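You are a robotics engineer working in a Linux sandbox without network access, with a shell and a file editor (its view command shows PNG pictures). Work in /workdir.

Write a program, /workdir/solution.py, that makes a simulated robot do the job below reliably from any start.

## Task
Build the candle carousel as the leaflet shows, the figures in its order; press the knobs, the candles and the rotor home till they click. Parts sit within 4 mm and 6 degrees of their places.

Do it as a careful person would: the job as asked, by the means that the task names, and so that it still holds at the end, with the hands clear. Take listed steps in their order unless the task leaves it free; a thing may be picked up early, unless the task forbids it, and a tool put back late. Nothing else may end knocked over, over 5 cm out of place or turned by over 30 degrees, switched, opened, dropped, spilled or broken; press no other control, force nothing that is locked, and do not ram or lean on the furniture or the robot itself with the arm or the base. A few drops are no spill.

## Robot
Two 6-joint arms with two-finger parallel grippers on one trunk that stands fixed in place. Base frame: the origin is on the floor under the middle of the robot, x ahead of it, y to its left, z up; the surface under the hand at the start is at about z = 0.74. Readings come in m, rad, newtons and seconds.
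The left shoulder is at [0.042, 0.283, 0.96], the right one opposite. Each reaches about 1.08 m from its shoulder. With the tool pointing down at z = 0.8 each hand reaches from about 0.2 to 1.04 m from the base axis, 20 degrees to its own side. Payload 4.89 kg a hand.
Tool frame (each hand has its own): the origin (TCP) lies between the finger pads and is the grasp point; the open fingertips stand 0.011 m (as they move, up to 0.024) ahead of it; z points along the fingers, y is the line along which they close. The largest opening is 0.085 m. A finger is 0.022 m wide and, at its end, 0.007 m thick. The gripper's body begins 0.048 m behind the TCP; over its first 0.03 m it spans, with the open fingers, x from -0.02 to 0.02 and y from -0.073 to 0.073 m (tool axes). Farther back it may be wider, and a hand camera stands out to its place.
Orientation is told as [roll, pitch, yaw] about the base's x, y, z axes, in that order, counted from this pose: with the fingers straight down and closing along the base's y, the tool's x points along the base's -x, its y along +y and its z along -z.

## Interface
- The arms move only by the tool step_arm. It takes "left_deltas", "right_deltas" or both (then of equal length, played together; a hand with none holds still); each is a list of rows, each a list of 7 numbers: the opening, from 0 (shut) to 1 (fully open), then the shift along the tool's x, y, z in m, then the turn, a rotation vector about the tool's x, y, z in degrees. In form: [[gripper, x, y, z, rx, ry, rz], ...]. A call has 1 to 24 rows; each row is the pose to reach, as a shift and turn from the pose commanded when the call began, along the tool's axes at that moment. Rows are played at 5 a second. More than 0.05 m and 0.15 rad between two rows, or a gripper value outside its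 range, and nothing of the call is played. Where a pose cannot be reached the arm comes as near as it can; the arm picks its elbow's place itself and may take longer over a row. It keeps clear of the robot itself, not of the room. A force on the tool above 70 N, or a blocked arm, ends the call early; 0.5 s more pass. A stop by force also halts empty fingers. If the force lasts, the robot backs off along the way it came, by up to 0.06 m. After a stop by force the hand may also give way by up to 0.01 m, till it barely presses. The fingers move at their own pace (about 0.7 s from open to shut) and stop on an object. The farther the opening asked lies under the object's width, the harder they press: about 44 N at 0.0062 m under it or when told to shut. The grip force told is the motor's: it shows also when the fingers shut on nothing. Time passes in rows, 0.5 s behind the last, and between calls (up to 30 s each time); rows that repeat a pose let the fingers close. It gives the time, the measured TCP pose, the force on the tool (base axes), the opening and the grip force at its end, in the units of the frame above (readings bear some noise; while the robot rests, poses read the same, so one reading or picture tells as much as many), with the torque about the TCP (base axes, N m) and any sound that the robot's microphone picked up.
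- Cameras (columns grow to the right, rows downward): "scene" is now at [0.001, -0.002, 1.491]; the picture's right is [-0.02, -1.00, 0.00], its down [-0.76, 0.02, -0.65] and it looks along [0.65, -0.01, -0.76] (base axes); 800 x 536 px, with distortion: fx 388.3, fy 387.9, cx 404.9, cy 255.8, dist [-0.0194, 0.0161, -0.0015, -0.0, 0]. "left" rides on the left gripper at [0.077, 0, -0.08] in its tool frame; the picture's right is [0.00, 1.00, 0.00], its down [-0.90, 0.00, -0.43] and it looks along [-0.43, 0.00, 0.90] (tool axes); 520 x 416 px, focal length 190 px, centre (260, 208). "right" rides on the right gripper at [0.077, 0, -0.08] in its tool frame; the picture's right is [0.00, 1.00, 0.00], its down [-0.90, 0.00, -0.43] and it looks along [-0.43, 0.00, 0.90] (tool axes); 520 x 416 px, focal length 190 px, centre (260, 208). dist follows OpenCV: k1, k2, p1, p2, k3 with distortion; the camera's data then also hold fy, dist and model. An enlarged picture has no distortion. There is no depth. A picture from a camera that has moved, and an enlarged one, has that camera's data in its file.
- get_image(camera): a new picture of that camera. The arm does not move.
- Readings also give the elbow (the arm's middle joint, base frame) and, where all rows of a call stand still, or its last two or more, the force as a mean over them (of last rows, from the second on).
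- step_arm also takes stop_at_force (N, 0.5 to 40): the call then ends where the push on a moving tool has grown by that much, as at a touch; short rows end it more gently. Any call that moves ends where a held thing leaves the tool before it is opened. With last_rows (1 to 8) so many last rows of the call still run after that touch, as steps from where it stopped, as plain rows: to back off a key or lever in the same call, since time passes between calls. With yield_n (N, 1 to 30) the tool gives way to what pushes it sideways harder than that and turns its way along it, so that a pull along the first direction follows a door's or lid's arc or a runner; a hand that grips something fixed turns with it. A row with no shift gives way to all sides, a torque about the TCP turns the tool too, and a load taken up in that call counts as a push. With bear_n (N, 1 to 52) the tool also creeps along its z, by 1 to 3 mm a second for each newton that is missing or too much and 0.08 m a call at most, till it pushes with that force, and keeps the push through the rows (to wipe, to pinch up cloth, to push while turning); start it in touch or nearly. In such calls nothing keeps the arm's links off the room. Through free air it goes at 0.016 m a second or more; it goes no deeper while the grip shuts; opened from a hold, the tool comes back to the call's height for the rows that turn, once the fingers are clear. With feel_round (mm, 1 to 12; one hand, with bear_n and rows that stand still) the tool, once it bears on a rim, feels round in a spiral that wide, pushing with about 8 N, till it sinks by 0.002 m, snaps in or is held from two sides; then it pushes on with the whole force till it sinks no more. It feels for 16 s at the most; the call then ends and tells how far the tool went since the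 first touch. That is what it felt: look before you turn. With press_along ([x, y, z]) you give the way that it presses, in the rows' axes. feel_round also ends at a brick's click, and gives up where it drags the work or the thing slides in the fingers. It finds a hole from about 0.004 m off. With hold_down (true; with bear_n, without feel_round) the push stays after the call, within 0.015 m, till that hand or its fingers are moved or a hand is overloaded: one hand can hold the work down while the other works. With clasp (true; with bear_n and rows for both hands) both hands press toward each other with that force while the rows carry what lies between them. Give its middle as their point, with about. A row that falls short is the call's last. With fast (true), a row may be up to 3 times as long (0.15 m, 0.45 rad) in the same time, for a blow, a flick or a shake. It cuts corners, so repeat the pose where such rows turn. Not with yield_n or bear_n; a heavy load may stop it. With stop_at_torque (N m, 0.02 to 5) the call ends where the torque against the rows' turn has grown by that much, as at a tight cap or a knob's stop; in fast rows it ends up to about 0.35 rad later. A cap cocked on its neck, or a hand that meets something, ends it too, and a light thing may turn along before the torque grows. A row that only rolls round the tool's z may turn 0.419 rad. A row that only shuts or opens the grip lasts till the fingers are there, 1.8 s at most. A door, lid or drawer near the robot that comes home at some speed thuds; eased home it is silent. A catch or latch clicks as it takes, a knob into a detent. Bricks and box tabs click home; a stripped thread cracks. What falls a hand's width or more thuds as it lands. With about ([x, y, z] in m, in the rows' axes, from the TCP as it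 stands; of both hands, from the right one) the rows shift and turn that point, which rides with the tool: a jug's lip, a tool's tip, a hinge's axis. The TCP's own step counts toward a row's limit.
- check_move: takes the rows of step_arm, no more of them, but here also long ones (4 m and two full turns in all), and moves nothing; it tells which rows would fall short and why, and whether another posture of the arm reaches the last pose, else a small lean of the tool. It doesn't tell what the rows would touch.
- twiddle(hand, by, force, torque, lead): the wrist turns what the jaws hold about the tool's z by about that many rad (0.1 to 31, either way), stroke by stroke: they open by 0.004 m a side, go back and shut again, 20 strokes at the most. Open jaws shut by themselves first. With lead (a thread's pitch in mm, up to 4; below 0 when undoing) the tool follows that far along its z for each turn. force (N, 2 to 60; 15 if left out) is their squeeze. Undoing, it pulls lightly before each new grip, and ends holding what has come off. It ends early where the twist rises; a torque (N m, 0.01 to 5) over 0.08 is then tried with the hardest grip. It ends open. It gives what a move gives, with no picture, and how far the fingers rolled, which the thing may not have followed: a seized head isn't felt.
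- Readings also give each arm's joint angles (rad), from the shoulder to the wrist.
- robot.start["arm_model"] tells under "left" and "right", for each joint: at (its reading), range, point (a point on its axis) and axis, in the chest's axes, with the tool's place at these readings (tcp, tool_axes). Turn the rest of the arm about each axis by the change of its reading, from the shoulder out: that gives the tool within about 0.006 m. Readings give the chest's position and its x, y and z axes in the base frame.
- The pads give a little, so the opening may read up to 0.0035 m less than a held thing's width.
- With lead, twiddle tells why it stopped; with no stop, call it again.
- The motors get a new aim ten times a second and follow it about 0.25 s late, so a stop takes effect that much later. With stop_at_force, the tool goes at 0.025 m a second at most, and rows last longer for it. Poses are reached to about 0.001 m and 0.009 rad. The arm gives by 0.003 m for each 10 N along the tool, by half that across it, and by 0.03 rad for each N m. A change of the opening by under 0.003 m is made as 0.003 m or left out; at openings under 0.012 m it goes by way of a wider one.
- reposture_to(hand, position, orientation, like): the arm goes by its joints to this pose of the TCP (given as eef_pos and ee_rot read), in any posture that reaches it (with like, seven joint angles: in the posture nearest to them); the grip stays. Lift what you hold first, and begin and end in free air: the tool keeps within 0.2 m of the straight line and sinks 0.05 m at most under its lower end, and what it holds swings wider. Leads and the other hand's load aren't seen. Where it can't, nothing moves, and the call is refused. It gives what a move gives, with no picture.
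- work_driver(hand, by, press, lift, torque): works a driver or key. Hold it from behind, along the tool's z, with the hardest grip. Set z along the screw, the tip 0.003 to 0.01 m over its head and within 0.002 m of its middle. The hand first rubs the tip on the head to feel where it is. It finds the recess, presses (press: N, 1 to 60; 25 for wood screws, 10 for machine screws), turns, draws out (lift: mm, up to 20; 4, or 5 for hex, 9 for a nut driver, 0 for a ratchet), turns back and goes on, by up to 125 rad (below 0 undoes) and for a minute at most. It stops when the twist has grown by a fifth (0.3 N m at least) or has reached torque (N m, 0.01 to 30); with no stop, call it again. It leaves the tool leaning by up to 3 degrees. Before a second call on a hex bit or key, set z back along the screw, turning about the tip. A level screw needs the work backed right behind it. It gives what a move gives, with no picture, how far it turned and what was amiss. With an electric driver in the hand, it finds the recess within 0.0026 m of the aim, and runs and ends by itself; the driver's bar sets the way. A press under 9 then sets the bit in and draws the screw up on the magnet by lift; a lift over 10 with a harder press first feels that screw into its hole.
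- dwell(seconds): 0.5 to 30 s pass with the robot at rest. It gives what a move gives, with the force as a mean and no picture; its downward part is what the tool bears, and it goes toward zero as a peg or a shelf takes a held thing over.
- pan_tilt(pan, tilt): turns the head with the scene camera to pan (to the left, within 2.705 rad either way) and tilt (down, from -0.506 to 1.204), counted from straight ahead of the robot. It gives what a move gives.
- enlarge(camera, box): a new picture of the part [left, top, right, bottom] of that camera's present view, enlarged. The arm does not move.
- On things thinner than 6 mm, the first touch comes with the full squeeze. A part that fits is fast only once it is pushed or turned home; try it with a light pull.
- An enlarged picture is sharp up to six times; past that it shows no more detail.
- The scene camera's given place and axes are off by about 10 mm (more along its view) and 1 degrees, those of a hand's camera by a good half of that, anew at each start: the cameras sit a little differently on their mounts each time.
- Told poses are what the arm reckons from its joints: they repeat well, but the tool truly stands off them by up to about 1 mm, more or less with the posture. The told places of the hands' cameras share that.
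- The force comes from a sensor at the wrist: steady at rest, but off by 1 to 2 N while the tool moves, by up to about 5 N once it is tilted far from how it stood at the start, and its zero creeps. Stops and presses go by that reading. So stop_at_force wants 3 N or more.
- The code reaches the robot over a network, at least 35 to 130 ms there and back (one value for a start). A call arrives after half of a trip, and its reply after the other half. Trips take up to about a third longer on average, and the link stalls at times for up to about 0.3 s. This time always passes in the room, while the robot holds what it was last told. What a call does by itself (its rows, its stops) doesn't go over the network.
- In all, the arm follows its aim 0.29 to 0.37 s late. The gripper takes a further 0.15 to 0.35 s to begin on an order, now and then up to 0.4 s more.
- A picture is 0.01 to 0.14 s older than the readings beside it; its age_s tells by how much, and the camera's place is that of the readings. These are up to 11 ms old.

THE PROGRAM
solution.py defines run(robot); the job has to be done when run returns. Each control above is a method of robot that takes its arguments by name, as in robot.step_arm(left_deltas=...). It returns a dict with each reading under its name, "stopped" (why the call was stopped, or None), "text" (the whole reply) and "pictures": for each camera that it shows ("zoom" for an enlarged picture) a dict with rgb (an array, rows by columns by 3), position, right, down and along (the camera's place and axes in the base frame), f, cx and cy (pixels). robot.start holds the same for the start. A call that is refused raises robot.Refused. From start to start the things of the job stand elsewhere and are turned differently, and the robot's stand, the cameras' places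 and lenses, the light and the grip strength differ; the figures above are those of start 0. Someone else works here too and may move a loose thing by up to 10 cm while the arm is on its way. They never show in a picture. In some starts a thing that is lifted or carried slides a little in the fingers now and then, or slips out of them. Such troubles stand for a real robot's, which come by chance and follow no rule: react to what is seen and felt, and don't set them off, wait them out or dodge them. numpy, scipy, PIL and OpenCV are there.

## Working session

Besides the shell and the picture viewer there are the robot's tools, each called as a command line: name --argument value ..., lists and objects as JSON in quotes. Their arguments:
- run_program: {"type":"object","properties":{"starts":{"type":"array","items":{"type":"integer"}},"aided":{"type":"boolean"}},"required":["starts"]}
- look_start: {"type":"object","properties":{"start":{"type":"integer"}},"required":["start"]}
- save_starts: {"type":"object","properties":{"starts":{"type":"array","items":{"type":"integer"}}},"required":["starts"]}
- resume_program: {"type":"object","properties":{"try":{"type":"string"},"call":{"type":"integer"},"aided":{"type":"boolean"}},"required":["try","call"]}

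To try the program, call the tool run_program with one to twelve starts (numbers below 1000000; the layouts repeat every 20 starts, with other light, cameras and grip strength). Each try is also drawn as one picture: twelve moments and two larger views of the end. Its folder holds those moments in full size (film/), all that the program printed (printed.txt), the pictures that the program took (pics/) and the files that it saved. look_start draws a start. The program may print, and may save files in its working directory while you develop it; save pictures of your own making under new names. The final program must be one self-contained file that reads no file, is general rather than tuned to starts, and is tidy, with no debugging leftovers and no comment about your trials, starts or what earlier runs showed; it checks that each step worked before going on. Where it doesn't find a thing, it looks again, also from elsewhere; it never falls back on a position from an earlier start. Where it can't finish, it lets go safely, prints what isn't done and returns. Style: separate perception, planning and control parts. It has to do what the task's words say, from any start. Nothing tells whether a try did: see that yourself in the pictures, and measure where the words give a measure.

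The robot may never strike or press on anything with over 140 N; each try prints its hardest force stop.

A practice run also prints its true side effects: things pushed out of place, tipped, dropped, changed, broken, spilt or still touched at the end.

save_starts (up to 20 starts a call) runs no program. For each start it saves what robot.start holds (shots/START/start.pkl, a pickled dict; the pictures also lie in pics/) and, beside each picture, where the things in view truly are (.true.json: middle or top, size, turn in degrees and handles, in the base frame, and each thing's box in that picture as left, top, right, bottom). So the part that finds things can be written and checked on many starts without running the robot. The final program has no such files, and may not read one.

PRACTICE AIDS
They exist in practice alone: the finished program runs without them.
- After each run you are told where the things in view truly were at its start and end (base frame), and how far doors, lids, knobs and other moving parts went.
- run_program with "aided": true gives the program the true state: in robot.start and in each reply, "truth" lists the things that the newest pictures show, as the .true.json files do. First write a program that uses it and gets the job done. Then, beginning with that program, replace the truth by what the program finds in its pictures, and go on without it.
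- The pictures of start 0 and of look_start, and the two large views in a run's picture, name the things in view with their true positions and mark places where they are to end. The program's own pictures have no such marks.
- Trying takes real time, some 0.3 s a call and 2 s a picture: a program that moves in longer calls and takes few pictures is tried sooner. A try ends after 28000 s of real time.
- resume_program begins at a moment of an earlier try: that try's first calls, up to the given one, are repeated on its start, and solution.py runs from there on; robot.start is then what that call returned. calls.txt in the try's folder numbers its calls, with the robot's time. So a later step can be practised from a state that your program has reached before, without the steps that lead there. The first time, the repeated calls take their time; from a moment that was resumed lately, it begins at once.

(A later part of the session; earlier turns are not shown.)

```bash
cd /workdir && ls runs tmp; ls runs/021_start9; tail -60 runs/021_start9/full.txt; echo; tail -30 runs/021_start6/full.txt; cat tmp/lg.py tmp/pp.py tmp/calls.py
```

```text
runs:
002_start1
003_start0
004_start1
004_start10
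004_start11
004_start12
004_start13
004_start2
004_start3
004_start4
004_start5
004_start6
004_start7
004_start9
005_start0
006_start0
007_start0
008_start0
009_start0
009_start1
009_start2
009_start3
009_start4
009_start5
009_start6
009_start7
009_start8
009_start9
010_start10
010_start11
010_start12
010_start13
010_start14
010_start15
010_start16
010_start17
010_start18
010_start19
011_start1
012_start1
013_start0
013_start3
013_start6
013_start9
014_start2
014_start3
014_start6
014_start9
015_start2
015_start3
015_start6
015_start9
016_start6
017_start6
018_start6
018_start9
019_start0
019_start2
020_start6
020_start9
021_start6
021_start9

tmp:
a.png
b.png
c.png
cal.py
calls.py
cals.pkl
cat.py
d.png
dev.py
e.png
e.py
e_survey.py
ed.py
exlib.py
f.png
fr.py
lg.py
m0.png
m1.png
m2.png
m3.png
m4.png
mont.py
mount_left.npy
mount_right.npy
off.py
over.py
p1.py
p2.py
p3.py
pp.py
probe.py
probe_d.pkl
q.py
q1.py
q2.py
q3.py
q4.py
rect.py
scenes.pkl
show.py
src_v1
st.py
stands.pkl
t1.py
t10.py
t11.py
t12.py
t13.py
t14.py
t2.py
t20.py
t3.py
t4.py
t5.py
t6.py
t7.py
t8.py
t9.py
tune.py
calls.txt
film
film.png
full.txt
log.pkl
pics
printed.txt
solution.py
state_0.pkl
state_1.pkl
state_10.pkl
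state_11.pkl
state_12.pkl
state_15.pkl
state_6.pkl
state_7.pkl
state_8.pkl
state_9.pkl
state_err.pkl
[379]   sink False F [-1.1  0.7  5. ] part [53.4 62.3 30.5]
[383]   sink False F [-0.9  1.8  3.6] part [53.4 64.8 31.2]
[390]   sink False F [0.9 1.1 5.8] part [53.3 63.2 31. ]
[396]   sink False F [-0.8  1.5  2.6] part [51.9 64.  31.2]
[403]   sink False F [-0.7  2.4  5.2] part [52.  62.3 30.4]
[410]   sink True F [-1.1  2.1  1.4] part [52.6 61.1 27.6]
[411]   play 3 6 True F [-0.5  1.5  1.7] w14.0 err [-1.1 -0.1 -0.4] part [52.8 62.  21. ]
[412]   play 7 6 False F [-0.4  1.6  2.3] w14.0 err [-1.1 -0.1  0. ] part [52.7 62.  19.5]
[413]   play 2  True F [-0.9  1.9  5.7] w14.0 err [-1.1 -0.1  1.4] part [52.6 61.9 19.4]
[414]   play 2  True F [-0.9  1.9  7.8] w14.0 err [-0.9 -0.2  2.9] part [52.5 61.6 19.5]
[415]   play 2  True F [-1.5  2.  12. ] w14.0 err [-0.9 -0.2  4.3] part [52.6 61.5 19.4]
[416]   play 2  True F [ 0.   0.8 13.8] w14.0 err [-1.1 -0.   5.7] part [52.6 61.4 19.3]
[417]   ! heard: snap
[417]   play 2  True F [-2.1  2.4 14.9] w14.0 err [-1.1 -0.   6.5] part [52.7 61.7 18.6]
[426]   fit#86 sharpen base q0.84 [-0.4  0.2  0.1 -0.  -0.   0.1]
[426]   fit#87 measure_seated candle q0.98 [-1.6  0.1  0.4 -0.   0.4 -0. ]
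at [-0.   0.4  0.6  0.3  0.1  0.6]
[426]  built candle [-0.   0.4  0. ] lean 0.4
[426] STEP 12 candle 
[426]  plan candle left pick -61/15/-0 place -34/15/-0 cost 0.4 
[430]   fit#88 sharpen candle q0.94 [-0.8 -0.8 -0.5  0.   0.   0. ]
[430]   fit#89 measure_resting candle q0.93 [-0.  0. -0.  0.  0. -0.]
[433]   fit#90 take candle q0.97 [ 0.5 -0.5 -0.2  0.   0.   0. ]
[433]   fit#91 take candle q0.95 [0.  0.1 0.1 0.  0.  0. ]
[435]   fit#92 measure_gripped candle q0.62 [-0.1 -0.1 -0.   0.  -0.1 -0. ]
[442]   fit#93 sharpen base q0.93 [ 0.3 -0.3 -0.1 -0.  -0.   0. ]
[444]   fit#94 refined candle q0.98 [-0.1 -0.  -0.   0.   0.1  0. ]
[444]   fit#95 refined candle q0.99 [-0.1 -0.  -0.1  0.1  0.2 -0. ]
[450]   sink False F [-0.1  1.7  3.2] part [-53.1  63.2  30.5]
[456]   sink True F [-0.7  0.8  0.9] part [-52.   62.3  28.2]
[457]   play 3 6 True F [-0.3  0.6  0.8] w13.5 err [ 0.3 -0.1  0.7] part [-52.1  62.2  22.1]
[458]   play 7 6 False F [-0.3  0.9  1.9] w13.5 err [ 0.4 -0.2 -0. ] part [-52.2  62.1  19.6]
[459]   play 2  True F [-0.8  1.2  5.4] w13.5 err [-0.3  0.   1.7] part [-52.   62.8  19.8]
[460]   play 2  True F [-0.6  1.4  7.5] w13.5 err [-0.1  0.2  3.1] part [-51.9  62.5  19.7]
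[461]   play 2  True F [-0.6  1.2  9.1] w13.5 err [0.1 0.  4.6] part [-52.1  62.   19.7]
[462]   play 2  True F [ 0.3  0.3 13.1] w13.5 err [-0.1  0.3  6. ] part [-52.1  62.2  19.6]
[463]   play 2  True F [-0.1  1.9 15.1] w13.5 err [-0.1  0.   7.4] part [-52.2  62.   19.5]
[464]   ! heard: snap
[464]   play 2  True F [-2.7  2.5 17.9] w13.5 err [-0.2 -0.1  8. ] part [-52.3  62.4  18.6]
[473]   fit#96 sharpen base q0.92 [-0.1  0.3 -0.   0.   0.  -0.1]
[473]   fit#97 measure_seated candle q0.96 [-0.4 -0.6 -0.   0.1  0.3 -0. ]
at [-0.2 -0.   0.2  0.2 -0.  30. ]
[473]  built candle [-0.2 -0.   0. ] lean 0.3
[473] STEP 15 rotor 
[473]  plan rotor left pick -90/-0/0 place -94/1/0 cost 0.2 
[477]   fit#98 sharpen rotor q0.67 [-0.  -0.1 -0.2  0.   0.  -0.2]
[477]   fit#99 measure_resting rotor q0.68 [-0.  -0.   0.2 -0.  -0.  -0.1]
[480]   fit#100 take rotor q0.55 [-0.   0.1 -0.6  0.   0.   0.2]
[480]   fit#101 take rotor q0.64 [-0.  0. -0.  0.  0.  0.]
[482]   fit#102 measure_gripped rotor q0.52 [ 0.   0.9  0.   0.  -0.   0.3]
[489]   fit#103 sharpen base q0.96 [-0.6  0.5  0.3  0.   0.  -0.1]
[489]   fit#104 measure_seated spindle q0.49 [-0.2  0.1 -0.  -5.6 -6.1  0. ]
Trouble the spindle is not where it was put
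t_in
    self.measure_build(supports_of(step), views)
    ~~~~~~~~~~~~~~~~~~^^^^^^^^^^^^^^^^^^^^^^^^^^
  File "solution.py", line 1904, in measure_build
    raise Trouble(f"the {step.kind.name} is not where it was put", self.scene.base.middle)
<run_path>.Trouble: the spindle is not where it was put


[244]   fit#56 refined crossbar q0.85 [ 0.4 -0.1  0.5 -0.  -0.3 -0.1]
[244]   fit#57 measure_held crossbar q0.86 [ 0.  0. -0.  0. -0. -0.]
[248]   sink False F [ 0.9 -0.5  2.1] part [  2.1   1.  161.8]
[250]   fit#58 refined crossbar q0.83 [-0.1 -0.   0.  -0.   0.2  0. ]
[250]   fit#59 refined crossbar q0.84 [ 0.1 -0.   0.3 -0.   0.2 -0. ]
[250]   fit#60 measure_held crossbar q0.84 [-0.  -0.   0.  -0.   0.1  0. ]
[255]   sink True F [ 0.6 -0.7 -1.6] part [  1.    0.1 159.3]
[256]   play 5 6 True F [ 0.5  0.  -1.4] w24.0 err [0.3 0.  0.1] part [ -0.1   0.4 147.5]
[257]   play 7 6 False F [ 0.4 -0.2  0.1] w24.0 err [0.2 0.3 0. ] part [ -0.2   0.7 143.3]
[266]   fit#61 sharpen base q0.93 [ 0.1  0.3 -0.3  0.  -0.   0. ]
[266]   fit#62 measure_seated spindle q0.64 [ 0.4  0.2  0.  -0.6  0.3 -0. ]
[266]   fit#63 measure_seated post q0.74 [-0.1  0.4 -0.   0.1  0.2 -0. ]
[266]   fit#64 measure_seated post q0.89 [-0.7 -0.3  0.  -0.3 -0.2  0. ]
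[266]   fit#65 measure_seated crossbar q0.87 [ 0.6  0.5  0.9  0.6 -0.1  0.2]
at [ 0.5  1.2 -0.2  0.2 -0.3  0.1]
[266]  built crossbar [0.5 1.2 0. ] lean 0.3
[266] STEP 9 knob 
[266]  plan knob right pick 115/-10/0 place 121/80/0 cost 0.8 
[270]   fit#66 measure_resting knob q0.93 [ 0.  -0.   0.1 -0.2 -0.1  0. ]
[273]   fit#67 take knob q0.89 [ 0.1  0.1 -0.1 -0.  -0.   0.2]
[273]   fit#68 take knob q0.90 [ 0.   0.  -0.1  0.  -0.   0. ]
[275]   fit#69 measure_gripped knob q0.81 [-0.6 -0.4  0.  -0.1  0.2 -0. ]
Trouble there is no room to look
^^^^^^^^^^^^^^^^^^^^
                                (transform(*gates[0])[None], 25 * MM))
                                ^^^^^^^^^^^^^^^^^^^^^^^^^^^^^^^^^^^^^^
  File "solution.py", line 1879, in look_over
    raise Trouble("there is no room to look")
<run_path>.Trouble: there is no room to look

import sys,os; os.environ['OMP_NUM_THREADS']='1'; os.environ['OPENBLAS_NUM_THREADS']='1'
sys.path.insert(0,'/workdir/src')
from planner import *
import pickle,time,glob,json
np.set_printoptions(precision=2,suppress=True,linewidth=190)
KINDS={k.name:k for k in list(globals().values()) if isinstance(k,Kind)}
def rundir(s): return sorted(glob.glob('/workdir/runs/%s*'%s))[-1] if not os.path.isdir('/workdir/runs/'+s) else '/workdir/runs/'+s
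def getlog(s): d=rundir(s); L=pickle.load(open(d+'/log.pkl','rb')); L['dir']=d; return L
def picfile(d,n):
    f=glob.glob(d+'/pics/%03d_*.png'%n); return f[0] if f else None
def picture(L,n): return cv2.imdecode(L['pics'][n],1) if 'pics' in L else cv2.imread(sorted(glob.glob(L['dir']+'/pics/*_zoom.png'))[[e[0] for e in L['log'] if e[1]=='enlarge'].index(n)])
def mkview(L,r,cam=None):
    if cam is None:
        cam=Camera.__new__(Camera); cam.mount=r['mount']; cam.correction=r['corr'].copy(); cam.table_tone=r['tone']
    v=View(dict(r['pic'],rgb=picture(L,r['n'])[...,::-1].copy()),cam,r['opening'],r['load'] and Thing(KINDS[r['load'][0]],r['load'][1])); v.n=r['n']; return v
def getfit(L,i):
    F=L['fits'][i]; return F,[mkview(L,r) for r in F['views']],Thing(KINDS[F['kind']],F['pose'],F['q']),[Thing(KINDS[k],p) for k,p in F['others']]
def overlay(v,things,scale=1,others=(),text=''):
    im=cv2.resize(v.rgb[...,::-1],None,fx=scale,fy=scale,interpolation=cv2.INTER_CUBIC).copy()
    for t in things:
        P,T=v.outline(t.kind,t.pose,others)
        if not len(P): continue
        W=transform(t.pose,P); uv=v.project(W); _,g,c=v.match(W,T@t.pose[:3,:3].T,2)
        for p,ok in zip(uv,(c>.5)&(abs(g)<1.3)): cv2.circle(im,tuple(np.round(((p+.5)*scale-.5)*8).astype(int)),8,(0,255,0) if ok else (255,0,255),-1,cv2.LINE_AA,3)
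    cv2.putText(im,text,(4,16),0,.5,(255,255,0),2)
    return im
def sheet(ims,cols,f='/workdir/tmp/a.png'):
    h=max(i.shape[0] for i in ims); w=max(i.shape[1] for i in ims); M=np.zeros((-(-len(ims)//cols)*h,min(cols,len(ims))*w,3),np.uint8)
    for k,i in enumerate(ims): M[k//cols*h:k//cols*h+i.shape[0],k%cols*w:k%cols*w+i.shape[1]]=i
    cv2.imwrite(f,M)
def vec(T): return np.r_[T[:3,3]*1000,turn_vector(T[:3,:3])/DEG]
def dvec(a,b): return np.r_[(b[:3,3]-a[:3,3])*1000,turn_vector(b[:3,:3]@a[:3,:3].T)/DEG]
if __name__=='__main__' and len(sys.argv)>2 and sys.argv[0].endswith('lg.py'):
    L=getlog(sys.argv[1]); ims=[]
    for a in sys.argv[2:]:
        i,*w=a.split(':'); F,V,t,o=getfit(L,int(i))
        for k,v in enumerate(V):
            if not w or str(k) in w[0]: ims.append(overlay(v,[t],1,o,'#%s %s %s q%.2f n%d'%(i,F['who'],F['kind'],F['q'],v.n)))
    sheet(ims,3 if len(ims)!=4 else 2)
exec(open('/workdir/tmp/lg.py').read().split("if __name__")[0])
L=getlog(sys.argv[1]); lo,hi=int(sys.argv[2]),int(sys.argv[3]); sc=float(sys.argv[4]) if len(sys.argv)>4 else .75
ims=[]
for n in sorted(L['pics']):
    if lo<=n<=hi:
        im=cv2.resize(picture(L,n),None,fx=sc,fy=sc,interpolation=cv2.INTER_AREA); e=[x for x in L['log'] if x[0]==n][0]
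        cv2.putText(im,'n%d %s'%(n,e[2].get('camera')),(4,16),0,.5,(255,255,0),2); ims.append(im)
sheet(ims,int(sys.argv[5]) if len(sys.argv)>5 else 4)
import pickle,numpy as np,sys
np.set_printoptions(precision=3,suppress=True,linewidth=200)
L=pickle.load(open('/workdir/runs/%s/log.pkl'%sys.argv[1],'rb')); lo,hi=int(sys.argv[2]),int(sys.argv[3])
for n,name,kw,r in L['log']:
    if lo<=n<=hi and name=='step_arm':
        h=[k for k in kw if k.endswith('deltas')][0].split('_')[0]
        print(n,h,len(kw[h+'_deltas']),'t%.1f'%r['t'],np.round(r[h+'_eef_pos'],4),np.round(np.degrees(r[h+'_ee_rot']),1),'F',np.round(r[h+'_wrist_force'],1),'w%.1f'%(r[h+'_width']*1e3),'last',np.round(kw[h+'_deltas'][-1],3),(r['stopped'] or '')[:60])
    elif lo<=n<=hi and name!='enlarge': print(n,name,kw,r['stopped'])
```

View /workdir/start0/pics/000_scene.png

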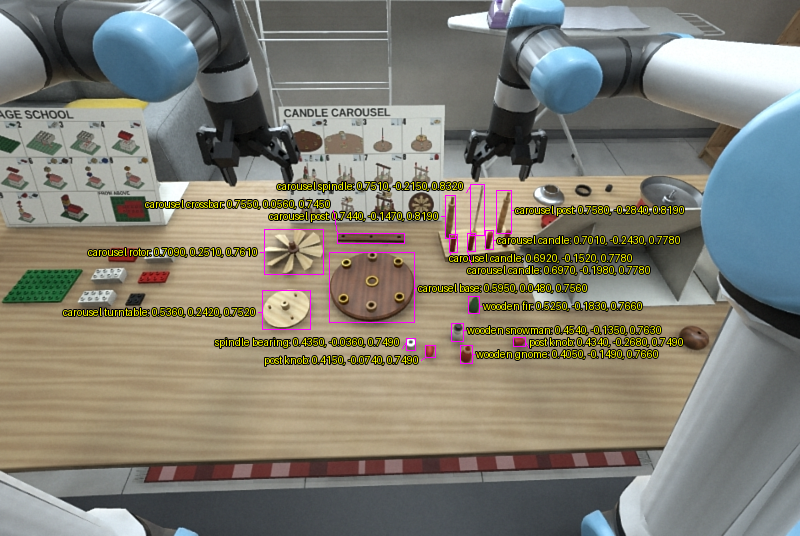

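```bash
cd /workdir && ls; ls shots | head -30; ls shots/0 shots/0/pics; ls runs/004_start1 runs/004_start1/pics | head -40; cat shots/0/pics/*scene.true.json | head -60
```

```text
build.py
mk
pics
runs
shots
solution.py
src
start0
tmp
0
1
10
11
12
13
14
15
16
17
18
19
2
3
4
5
6
7
8
9
shots/0:
pics
start.pkl

shots/0/pics:
000_left.json
000_left.png
000_left.true.json
000_right.json
000_right.png
000_right.true.json
000_scene.json
000_scene.png
000_scene.true.json
runs/004_start1:
calls.txt
film
film.png
pics
printed.txt
solution.py

runs/004_start1/pics:
000_left.json
000_left.png
000_right.json
000_right.png
000_scene.json
000_scene.png
001_zoom.json
001_zoom.png
{"time_s": 0.0, "things": [{"name": "carousel base", "centre": [0.595, 0.048, 0.756], "size": [0.2, 0.2, 0.032], "yaw": -180.0, "tilt": 0, "foot_top_z": [0.74, 0.772], "box": [329, 252, 414, 322]}, {"name": "spindle bearing", "centre": [0.435, -0.036, 0.749], "size": [0.02, 0.02, 0.018], "yaw": -100.0, "tilt": 0, "foot_top_z": [0.74, 0.758], "box": [406, 338, 415, 350]}, {"name": "carousel spindle", "centre": [0.751, -0.215, 0.832], "size": [0.016, 0.016, 0.175], "yaw": 96.0, "tilt": 0, "foot_top_z": [0.745, 0.92], "box": [470, 184, 484, 235]}, {"name": "carousel turntable", "centre": [0.536, 0.242, 0.752], "size": [0.104, 0.099, 0.025], "yaw": 62.0, "tilt": 0, "foot_top_z": [0.74, 0.765], "box": [262, 290, 310, 329]}, {"name": "wooden fir", "centre": [0.525, -0.183, 0.766], "size": [0.024, 0.024, 0.052], "yaw": -50.0, "tilt": 0, "foot_top_z": [0.74, 0.792], "box": [468, 296, 479, 313]}, {"name": "wooden snowman", "centre": [0.454, -0.135, 0.763], "size": [0.024, 0.024, 0.047], "yaw": 124.0, "tilt": 0, "foot_top_z": [0.74, 0.787], "box": [451, 323, 463, 341]}, {"name": "wooden gnome", "centre": [0.405, -0.149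, 0.766], "size": [0.024, 0.024, 0.052], "yaw": 91.0, "tilt": 0, "foot_top_z": [0.74, 0.792], "box": [460, 345, 472, 363]}, {"name": "carousel post", "centre": [0.744, -0.147, 0.819], "size": [0.017, 0.017, 0.148], "yaw": 96.0, "tilt": 0, "foot_top_z": [0.745, 0.893], "box": [445, 195, 455, 238]}, {"name": "carousel post", "centre": [0.758, -0.284, 0.819], "size": [0.017, 0.017, 0.148], "yaw": 96.0, "tilt": 0, "foot_top_z": [0.745, 0.893], "box": [496, 190, 511, 233]}, {"name": "carousel crossbar", "centre": [0.755, 0.056, 0.745], "size": [0.176, 0.024, 0.01], "yaw": -93.0, "tilt": 0, "foot_top_z": [0.74, 0.75], "box": [337, 233, 404, 243]}, {"name": "post knob", "centre": [0.434, -0.268, 0.749], "size": [0.018, 0.018, 0.025], "yaw": -110.0, "tilt": 90, "foot_top_z": [0.74, 0.758], "box": [513, 337, 525, 346]}, {"name": "post knob", "centre": [0.415, -0.074, 0.749], "size": [0.018, 0.018, 0.025], "yaw": 171.0, "tilt": 90, "foot_top_z": [0.74, 0.758], "box": [425, 345, 435, 357]}, {"name": "carousel rotor", "centre": [0.709, 0.251, 0.761], "size": [0.152, 0.152, 0.042], "yaw": 86.0, "tilt": 0, "foot_top_z": [0.74, 0.782], "box": [264, 229, 323, 274]}, {"name": "carousel candle", "centre": [0.692, -0.152, 0.778], "size": [0.014, 0.014, 0.066], "yaw": 96.0, "tilt": 0, "foot_top_z": [0.745, 0.811], "box": [449, 234, 457, 252]}, {"name": "carousel candle", "centre": [0.697, -0.198, 0.778], "size": [0.014, 0.014, 0.066], "yaw": 96.0, "tilt": 0, "foot_top_z": [0.745, 0.811], "box": [467, 233, 475, 251]}, {"name": "carousel candle", "centre": [0.701, -0.243, 0.778], "size": [0.014, 0.014, 0.066], "yaw": 96.0, "tilt": 0, "foot_top_z": [0.745, 0.811], "box": [485, 230, 493, 249]}]}
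```

```bash
cd /workdir; ls pics; ls runs/004_start*/pics | grep zoom | head -30; cat runs/004_start1/solution.py | head -40
```

```text
001_zoom.json
001_zoom.png
001_zoom.json
001_zoom.png
001_zoom.json
001_zoom.png
001_zoom.json
001_zoom.png
001_zoom.json
001_zoom.png
001_zoom.json
001_zoom.png
001_zoom.json
001_zoom.png
001_zoom.json
001_zoom.png
001_zoom.json
001_zoom.png
001_zoom.json
001_zoom.png
001_zoom.json
001_zoom.png
001_zoom.json
001_zoom.png

import numpy as np
T={(0.5683, 0.2183, 1.0825): (280, 105, 445, 222), (0.5329, 0.3689, 1.0847): (313, 62, 478, 180), (0.5925, 0.2202, 0.9835): (310, 113, 445, 218), (0.5729, 0.2756, 1.0372): (328, 108, 480, 215), (0.6406, 0.2439, 1.0088): (335, 115, 475, 218), (0.6721, 0.221, 0.9946): (312, 87, 478, 210), (0.5479, 0.1177, 1.0728): (300, 80, 465, 205), (0.6455, 0.2367, 1.0081): (346, 122, 475, 213), (0.5242, 0.1994, 1.0211): (332, 118, 475, 220), (0.6317, 0.2878, 1.0635): (335, 120, 475, 218), (0.6308, 0.1363, 1.0556): (316, 105, 465, 218), (0.7137, 0.2733, 1.0033): (318, 99, 478, 212), (0.6012, 0.2586, 1.0866): (352, 55, 520, 185), (0.5287, 0.1865, 1.0399): (332, 96, 483, 205), (0.6797, 0.2778, 1.0709): (323, 98, 470, 202), (0.5388, 0.1545, 1.0522): (308, 77, 490, 206), (0.642, 0.2092, 1.0715): (332, 127, 457, 217), (0.5533, 0.3139, 1.022): (300, 103, 448, 210), (0.6805, 0.2538, 0.9873): (362, 90, 508, 197)}
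def run(robot):
    p=np.array(robot.start['left_eef_pos'])
    k=min(T,key=lambda q:np.linalg.norm(p-q))
    b=T[k]
    robot.enlarge(camera="scene", box=[b[0]-5,b[1]-5,b[2]+5,b[3]+5])
```

View /workdir/runs/004_start1/pics/001_zoom.png

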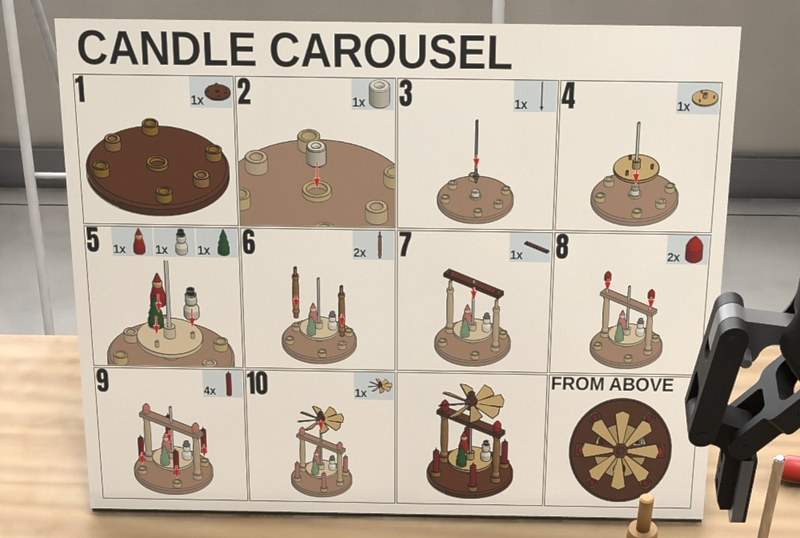

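```bash
cd /workdir && python tmp/lg.py 021_start9 104 98 100 102 && python tmp/calls.py 021_start9 474 490
```

```text
474 left 20 t630.2 [0.744 0.235 0.851] [  0.1  -0.1 -90.4] F [-0.3 -0.1  0.2] w26.5 last [ 0.306  0.026  0.284  0.015  7.163 13.884 55.528] 
476 left 3 t631.6 [0.814 0.234 0.851] [  0.   -0.1 -90.4] F [-0.9  0.2  0. ] w26.5 last [ 0.306  0.     0.07   0.     0.029  0.014 -0.015] 
478 left 2 t633.0 [0.779 0.234 0.851] [  0.1  -0.1 -90.4] F [0.  0.  0.2] w26.5 last [ 0.306 -0.    -0.035  0.    -0.006  0.007  0.321] 
479 left 13 t636.4 [0.78  0.235 0.79 ] [  0.   -0.1 -90.9] F [ 0.  -0.5  0.5] w26.5 last [0.306 0.    0.    0.06  0.027 0.012 0.069] 
481 left 1 t637.9 [0.78  0.235 0.79 ] [  0.   -0.1 -90.9] F [-0.2 -0.6  0.6] w15.9 last [0. 0. 0. 0. 0. 0. 0.] 
483 left 6 t640.0 [0.78  0.235 0.815] [  0.   -0.1 -90.9] F [-0.5 -0.2 -0.3] w15.9 last [ 0.    -0.     0.    -0.025  0.     0.     0.   ] 
484 left 18 t644.5 [0.632 0.039 1.026] [  0.6  -0.9 -94.7] F [-0.2  0.2  0.1] w15.9 last [ 0.    -0.197 -0.145 -0.211 -0.458 -0.919  4.026] 
487 left 3 t646.1 [0.702 0.034 1.026] [  0.6  -0.9 -94.7] F [-0.8  0.3 -0.4] w15.9 last [ 0.     0.     0.07   0.     0.033  0.002 -0.012] 
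```

View /workdir/tmp/a.png

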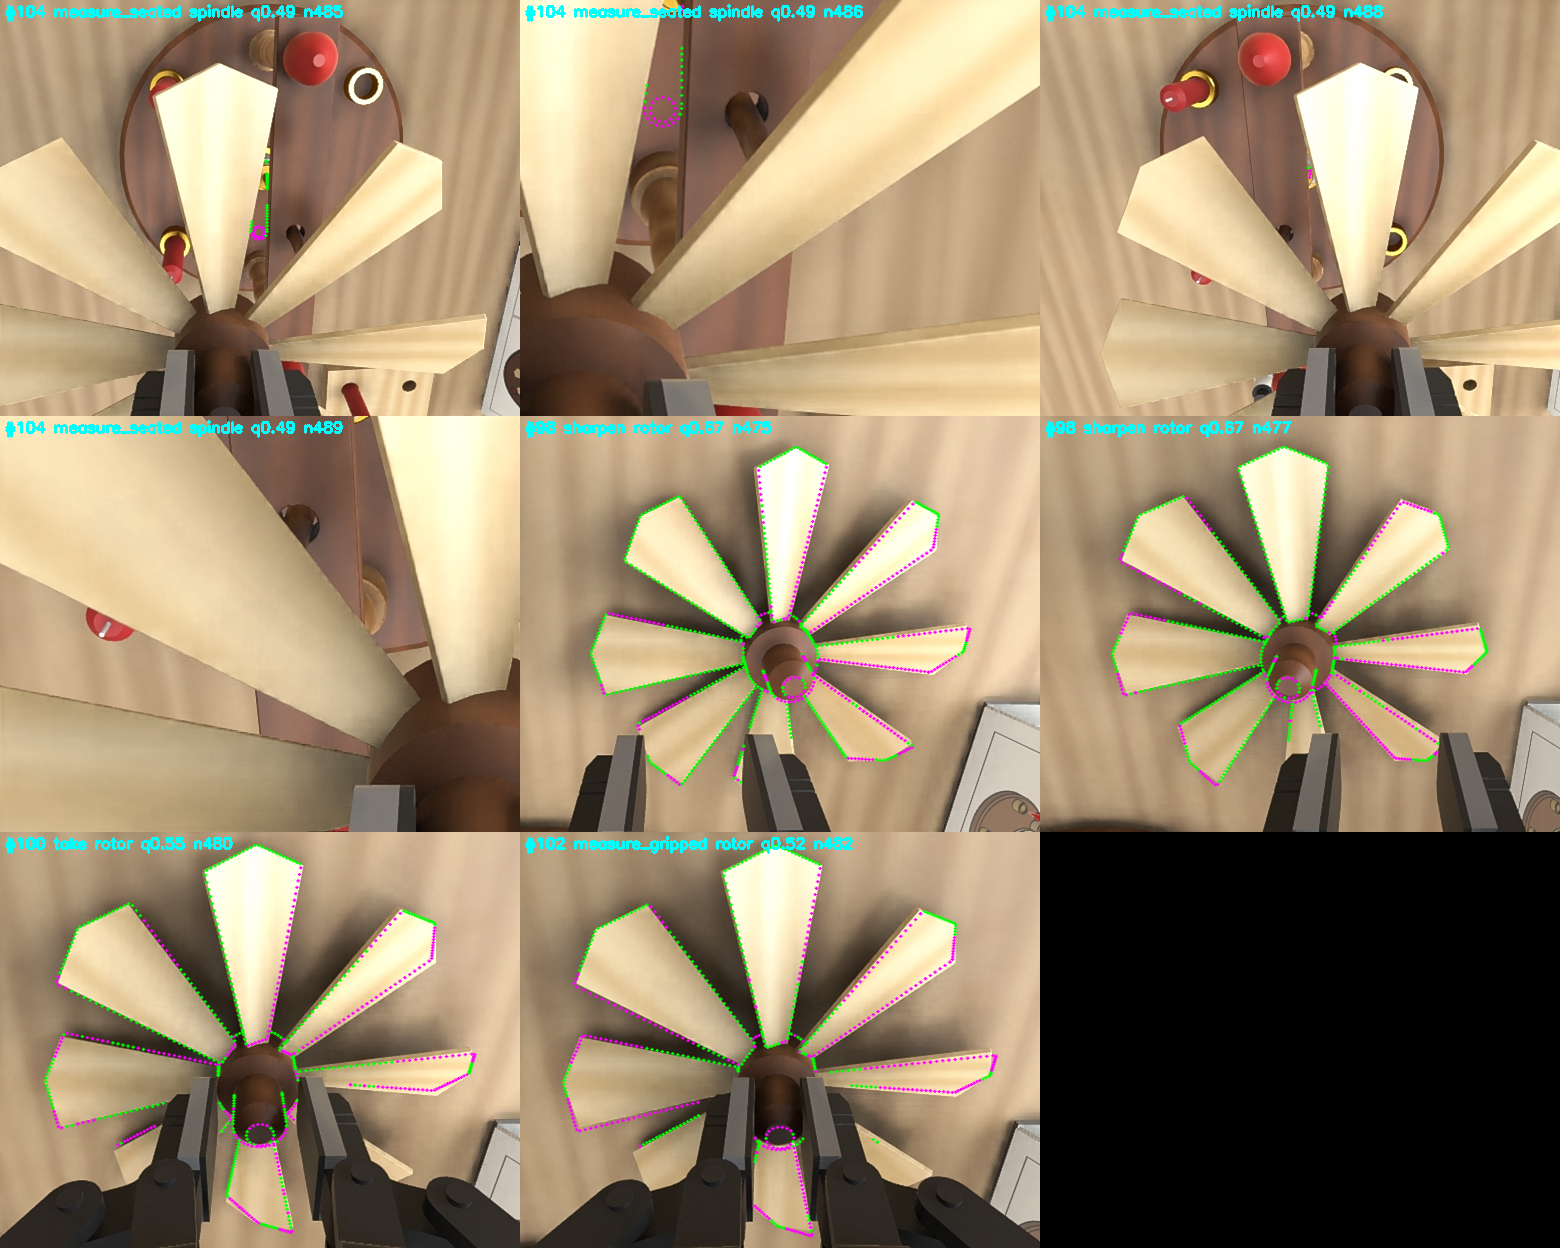

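```bash
cd /workdir && cat tmp/tune.py tmp/t20.py; grep -n "fit#" runs/02[01]_start*/full.txt runs/018*/full.txt | awk '{print $1,$2,$3,$4,$5}' | grep -E "rotor|candle|knob|crossbar|post" | sed 's/runs\///; s/\/full.txt:[0-9]*:/ /' | awk '{k=$1" "$5; a[k]=a[k]" "substr($3,5)":"substr($4,1,1)substr($4,9,2)":"$6} END{for(k in a) print k, a[k]}' | sort | cut -c1-330
```

```text
from scipy.spatial import cKDTree
def tune(build,p0,groups,sig=1.0,rounds=8,cal=False,posefree=None,reach0=5):
    """groups: list of [views, pose]; build(p)->solids"""
    names=list(p0); p=np.array([p0[n] for n in names],float); n=len(p)
    mk=lambda p:Kind('x',build(dict(zip(names,p))),[])
    per=12 if cal else 6
    pf=np.array([.005,.005,.0007,.003,.003,.05] if posefree is None else posefree)
    first=[g[1].copy() for g in groups]
    for r in range(rounds):
        K=mk(p); Ks=[mk(p+.04*np.eye(n)[i]) for i in range(n)]
        N=n+per*len(groups); A=np.zeros((N,N)); b=np.zeros(N); hit=tot=0; sq=[]
        A[:n,:n]=np.eye(n)/sig**2; b[:n]=-(p-np.array(list(p0.values())))/sig**2
        for gi,g in enumerate(groups):
            o=n+per*gi; pose=g[1]
            A[o:o+6,o:o+6]+=np.diag(1/pf**2); b[o:o+6]-=np.r_[pose[:3,3]-first[gi][:3,3],turn_vector(pose[:3,:3]@first[gi][:3,:3].T)]/pf**2
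            if cal: A[o+6:o+12,o+6:o+12]+=np.eye(6)/.01**2
            for v in g[0]:
                oth=g[2] if len(g)>2 else ()
                P,T=v.outline(K,pose,oth)
                if len(P)<10: continue
                W=transform(pose,P); reach=max(2,reach0*(1-r/(rounds-2)))
                m,gap,c=v.match(W,T@pose[:3,:3].T,reach)
                J=np.zeros((len(P),N)); eye=transform(inverse(pose),v.pose[:3,3]); sp=max(4*v.pixel_size(transform(pose,K.middle)),.6*MM)
                for i in range(n):
                    Q=np.vstack([s.edges(eye,sp)[0] for s in Ks[i].solids]); d,ix=cKDTree(Q).query(P)
                    D=(Q[ix]-P)*(d<.12*MM)[:,None]; J[:,i]=np.sum(m*(D@pose[:3,:3].T),1)/.04
                rows=np.c_[m,np.cross(W-pose[:3,3],m)]; J[:,o:o+6]=rows
                if cal:
                    ax,lev=v.pose[:3,:3],pose[:3,3]-v.pose[:3,3]
                    J[:,o+6:o+12]=-np.c_[rows[:,:3]@ax,(rows[:,3:]+np.cross(lev,rows[:,:3]))@ax]
                w=c/(1+(gap/(.4*reach))**2)
                A+=J.T*w@J; b+=J.T@(w*gap); hit+=np.sum(c*ramp(abs(gap),1.8,1)); tot+=len(P)
        s=np.linalg.solve(A,b); p=p+s[:n]
        for gi,g in enumerate(groups):
            o=n+per*gi; g[1]=nudged(g[1],s[o:o+6])
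            if cal: c=g[0][0].camera; c.correction=c.correction@nudged(np.eye(4),s[o+6:o+12])
    sd=np.sqrt(np.diag(np.linalg.inv(A)))[:n]
    print('quality %.2f'%(hit/tot),' '.join('%s=%.2f(%.2f)'%x for x in zip(names,p,sd)))
    return mk(p)
exec(open('/workdir/tmp/lg.py').read().split("if __name__")[0]); exec(open('tmp/tune.py').read())
LS=[getlog('013_start%d'%k) for k in (0,3,6,9)]
def groups(kind,whos=('take',),minq=.45):
    G=[]
    for L in LS:
        for i,F in enumerate(L['fits']):
            if F['kind']==kind and F['who'] in whos and F['q']>minq:
                F,V,t,o=getfit(L,i); G.append([V,t.pose,o])
    return G
def show(K,G,n=3,name='a'):
    ims=[overlay(v,[Thing(K,g[1])],1,g[2]) for g in G[:n] for v in g[0][-3:]]; sheet(ims,3,'/workdir/tmp/%s.png'%name)
def prof(p,spec): return [tuple(p[x] if isinstance(x,str) else x for x in e) for e in spec]
which=sys.argv[1:]
if 'bearing' in which:
    G=groups('bearing',('take','measure_built'))
    K=tune(lambda p:[Lathe(prof(p,[('r0',0),('R','z1'),('R','z2'),('rt',18)]),prof(p,[('rt',18),('ri',18)]),(4.0,4,18))],dict(r0=8.7,R=10,z1=1.5,z2=17,rt=8.9,ri=4.7),G,posefree=[.005,.005,.0004,.003,.003,.05]); show(K,G,2,'a')
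if 'turntable' in which:
    G=groups('turntable',('take',))
    K=tune(lambda p:[Lathe(prof(p,[('R',0),('R','h1'),('R2','h')]),prof(p,[('R2','h')])),tube(p['ro'],p['ri'],p['h'],p['H']),*(Lathe(prof(p,[('rp','h'),('rp','hp'),('rq','hq')]),prof(p,[('rq','hq')]),at=pl*p['c']/36) for pl in PEG_PLACES)],dict(R=52,h1=5.2,R2=51.2,h=6,ro=8.5,ri=3.9,H=25,rp=2.75,hp=15,rq=2,hq=16,c=36),G,posefree=[.005,.005,.0004,.003,.003,.05]); show(K,G,2,'b')
def generic(kind,G,fixed=(0,),sig=.5):
    s=kind.solids[0]; P=(s.profile/MM).round(2); R=(s.rims/MM).round(2)
    p0={}
    for k,(r,z) in enumerate(P):
        p0['r%d'%k]=r
        if k not in fixed: p0['z%d'%k]=z
    def build(p):
        pr=[(p['r%d'%k],p.get('z%d'%k,P[k,1])) for k in range(len(P))]
        for k in range(1,len(pr)): pr[k]=(pr[k][0],max(pr[k][1],pr[k-1][1]))
        return [Lathe(pr,[pr[k] for k in range(len(P)) if len(R) and abs(R-P[k]).max(1).min()<1e-3]),*kind.solids[1:]]
    K=tune(build,p0,G,sig=sig,posefree=[.005,.005,.0003,.003,.003,.05]); print([tuple(map(float,x)) for x in (K.solids[0].profile/MM).round(1)]); return K
for k,n in zip((GNOME,SNOWMAN,FIR),'cde'):
    if k.name in which: G=groups(k.name); show(generic(k,G),G,1,n)
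018_start6 crossbar  43:s:q0.92 44:mre:q0.92 45:t:q0.94 46:t:q0.92 47:mgr:q0.86 52:r:q0.90 53:r:q0.91 58:mse:q0.83
018_start6 knob  59:mre:q0.80 60:t:q0.95 61:t:q0.76 62:mgr:q0.89 65:r:q0.79 66:r:q0.85 69:mse:q0.99 70:mre:q0.89 71:t:q0.89 72:t:q0.88 73:mgr:q0.81 76:r:q0.79 77:r:q0.82
018_start6 post  23:s:q0.72 24:mre:q0.75 25:t:q0.82 26:t:q0.77 27:mgr:q0.72 29:r:q0.75 30:r:q0.80 32:mse:q0.70 33:s:q0.71 34:mre:q0.71 35:t:q0.78 36:t:q0.72 37:mgr:q0.74 39:r:q0.72 40:r:q0.74 42:mse:q0.72 50:mse:q0.59 51:mse:q0.83 56:mse:q0.80 57:mse:q0.88 64:mse:q0.82 68:mse:q0.82 75:mse:q0.82
018_start9 crossbar  43:s:q0.87 44:mre:q0.87 45:t:q0.87 46:t:q0.83 47:mgr:q0.90 52:r:q0.94 53:r:q0.92 58:mse:q0.83
018_start9 knob  59:mre:q0.91 60:t:q0.89 61:t:q0.83 62:mgr:q0.85
018_start9 post  23:s:q0.73 24:mre:q0.77 25:t:q0.81 26:t:q0.72 27:mgr:q0.82 29:r:q0.84 30:r:q0.86 32:mse:q0.67 33:s:q0.73 34:mre:q0.72 35:t:q0.83 36:t:q0.75 37:mgr:q0.81 39:r:q0.80 40:r:q0.75 42:mse:q0.69 50:mse:q0.76 51:mse:q0.68 56:mse:q0.79 57:mse:q0.93
020_start9 crossbar  43:s:q0.90 44:mre:q0.90 45:t:q0.87 46:t:q0.88 47:mgr:q0.86 52:r:q0.92 53:r:q0.91
020_start9 post  23:s:q0.67 24:mre:q0.70 25:t:q0.84 26:t:q0.63 27:mgr:q0.69 29:r:q0.79 30:r:q0.71 32:mse:q0.72 33:s:q0.77 34:mre:q0.77 35:t:q0.81 36:t:q0.77 37:mgr:q0.82 39:r:q0.80 40:r:q0.83 42:mse:q0.67 50:mse:q0.77 51:mse:q0.69
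021_start6 crossbar  43:s:q0.92 44:mre:q0.92 45:t:q0.91 46:t:q0.93 47:mgr:q0.90 52:r:q0.86 53:r:q0.87 54:mhe:q0.86 55:r:q0.86 56:r:q0.85 57:mhe:q0.86 58:r:q0.83 59:r:q0.84 60:mhe:q0.84 65:mse:q0.87
021_start6 knob  66:mre:q0.93 67:t:q0.89 68:t:q0.90 69:mgr:q0.81
021_start6 post  23:s:q0.74 24:mre:q0.75 25:t:q0.77 26:t:q0.74 27:mgr:q0.62 29:r:q0.70 30:r:q0.73 32:mse:q0.76 33:s:q0.75 34:mre:q0.76 35:t:q0.85 36:t:q0.77 37:mgr:q0.76 39:r:q0.67 40:r:q0.74 42:mse:q0.65 50:mse:q0.70 51:mse:q0.85 63:mse:q0.74 64:mse:q0.89
021_start9 candle  78:s:q0.97 79:mre:q0.99 80:t:q0.95 81:t:q0.97 82:mgr:q0.61 84:r:q0.85 85:r:q0.91 87:mse:q0.98 88:s:q0.94 89:mre:q0.93 90:t:q0.97 91:t:q0.95 92:mgr:q0.62 94:r:q0.98 95:r:q0.99 97:mse:q0.96
021_start9 crossbar  43:s:q0.83 44:mre:q0.83 45:t:q0.87 46:t:q0.84 47:mgr:q0.86 52:r:q0.90 53:r:q0.91 54:mhe:q0.90 59:mse:q0.84
021_start9 knob  60:mre:q0.86 61:t:q0.88 62:t:q0.83 63:mgr:q0.85 65:r:q0.87 66:r:q0.87 68:mse:q0.87 69:mre:q0.87 70:t:q0.98 71:t:q0.92 72:mgr:q0.96 74:r:q0.96 75:r:q0.95 77:mse:q0.95
021_start9 post  23:s:q0.70 24:mre:q0.75 25:t:q0.83 26:t:q0.75 27:mgr:q0.81 29:r:q0.81 30:r:q0.86 32:mse:q0.69 33:s:q0.74 34:mre:q0.75 35:t:q0.82 36:t:q0.74 37:mgr:q0.80 39:r:q0.80 40:r:q0.81 42:mse:q0.72 50:mse:q0.79 51:mse:q0.67 57:mse:q0.81 58:mse:q0.88 64:mse:q0.75 67:mse:q0.73 73:mse:q0.86 76:mse:q0.86
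021_start9 rotor  98:s:q0.67 99:mre:q0.68 100:t:q0.55 101:t:q0.64 102:mgr:q0.52
```

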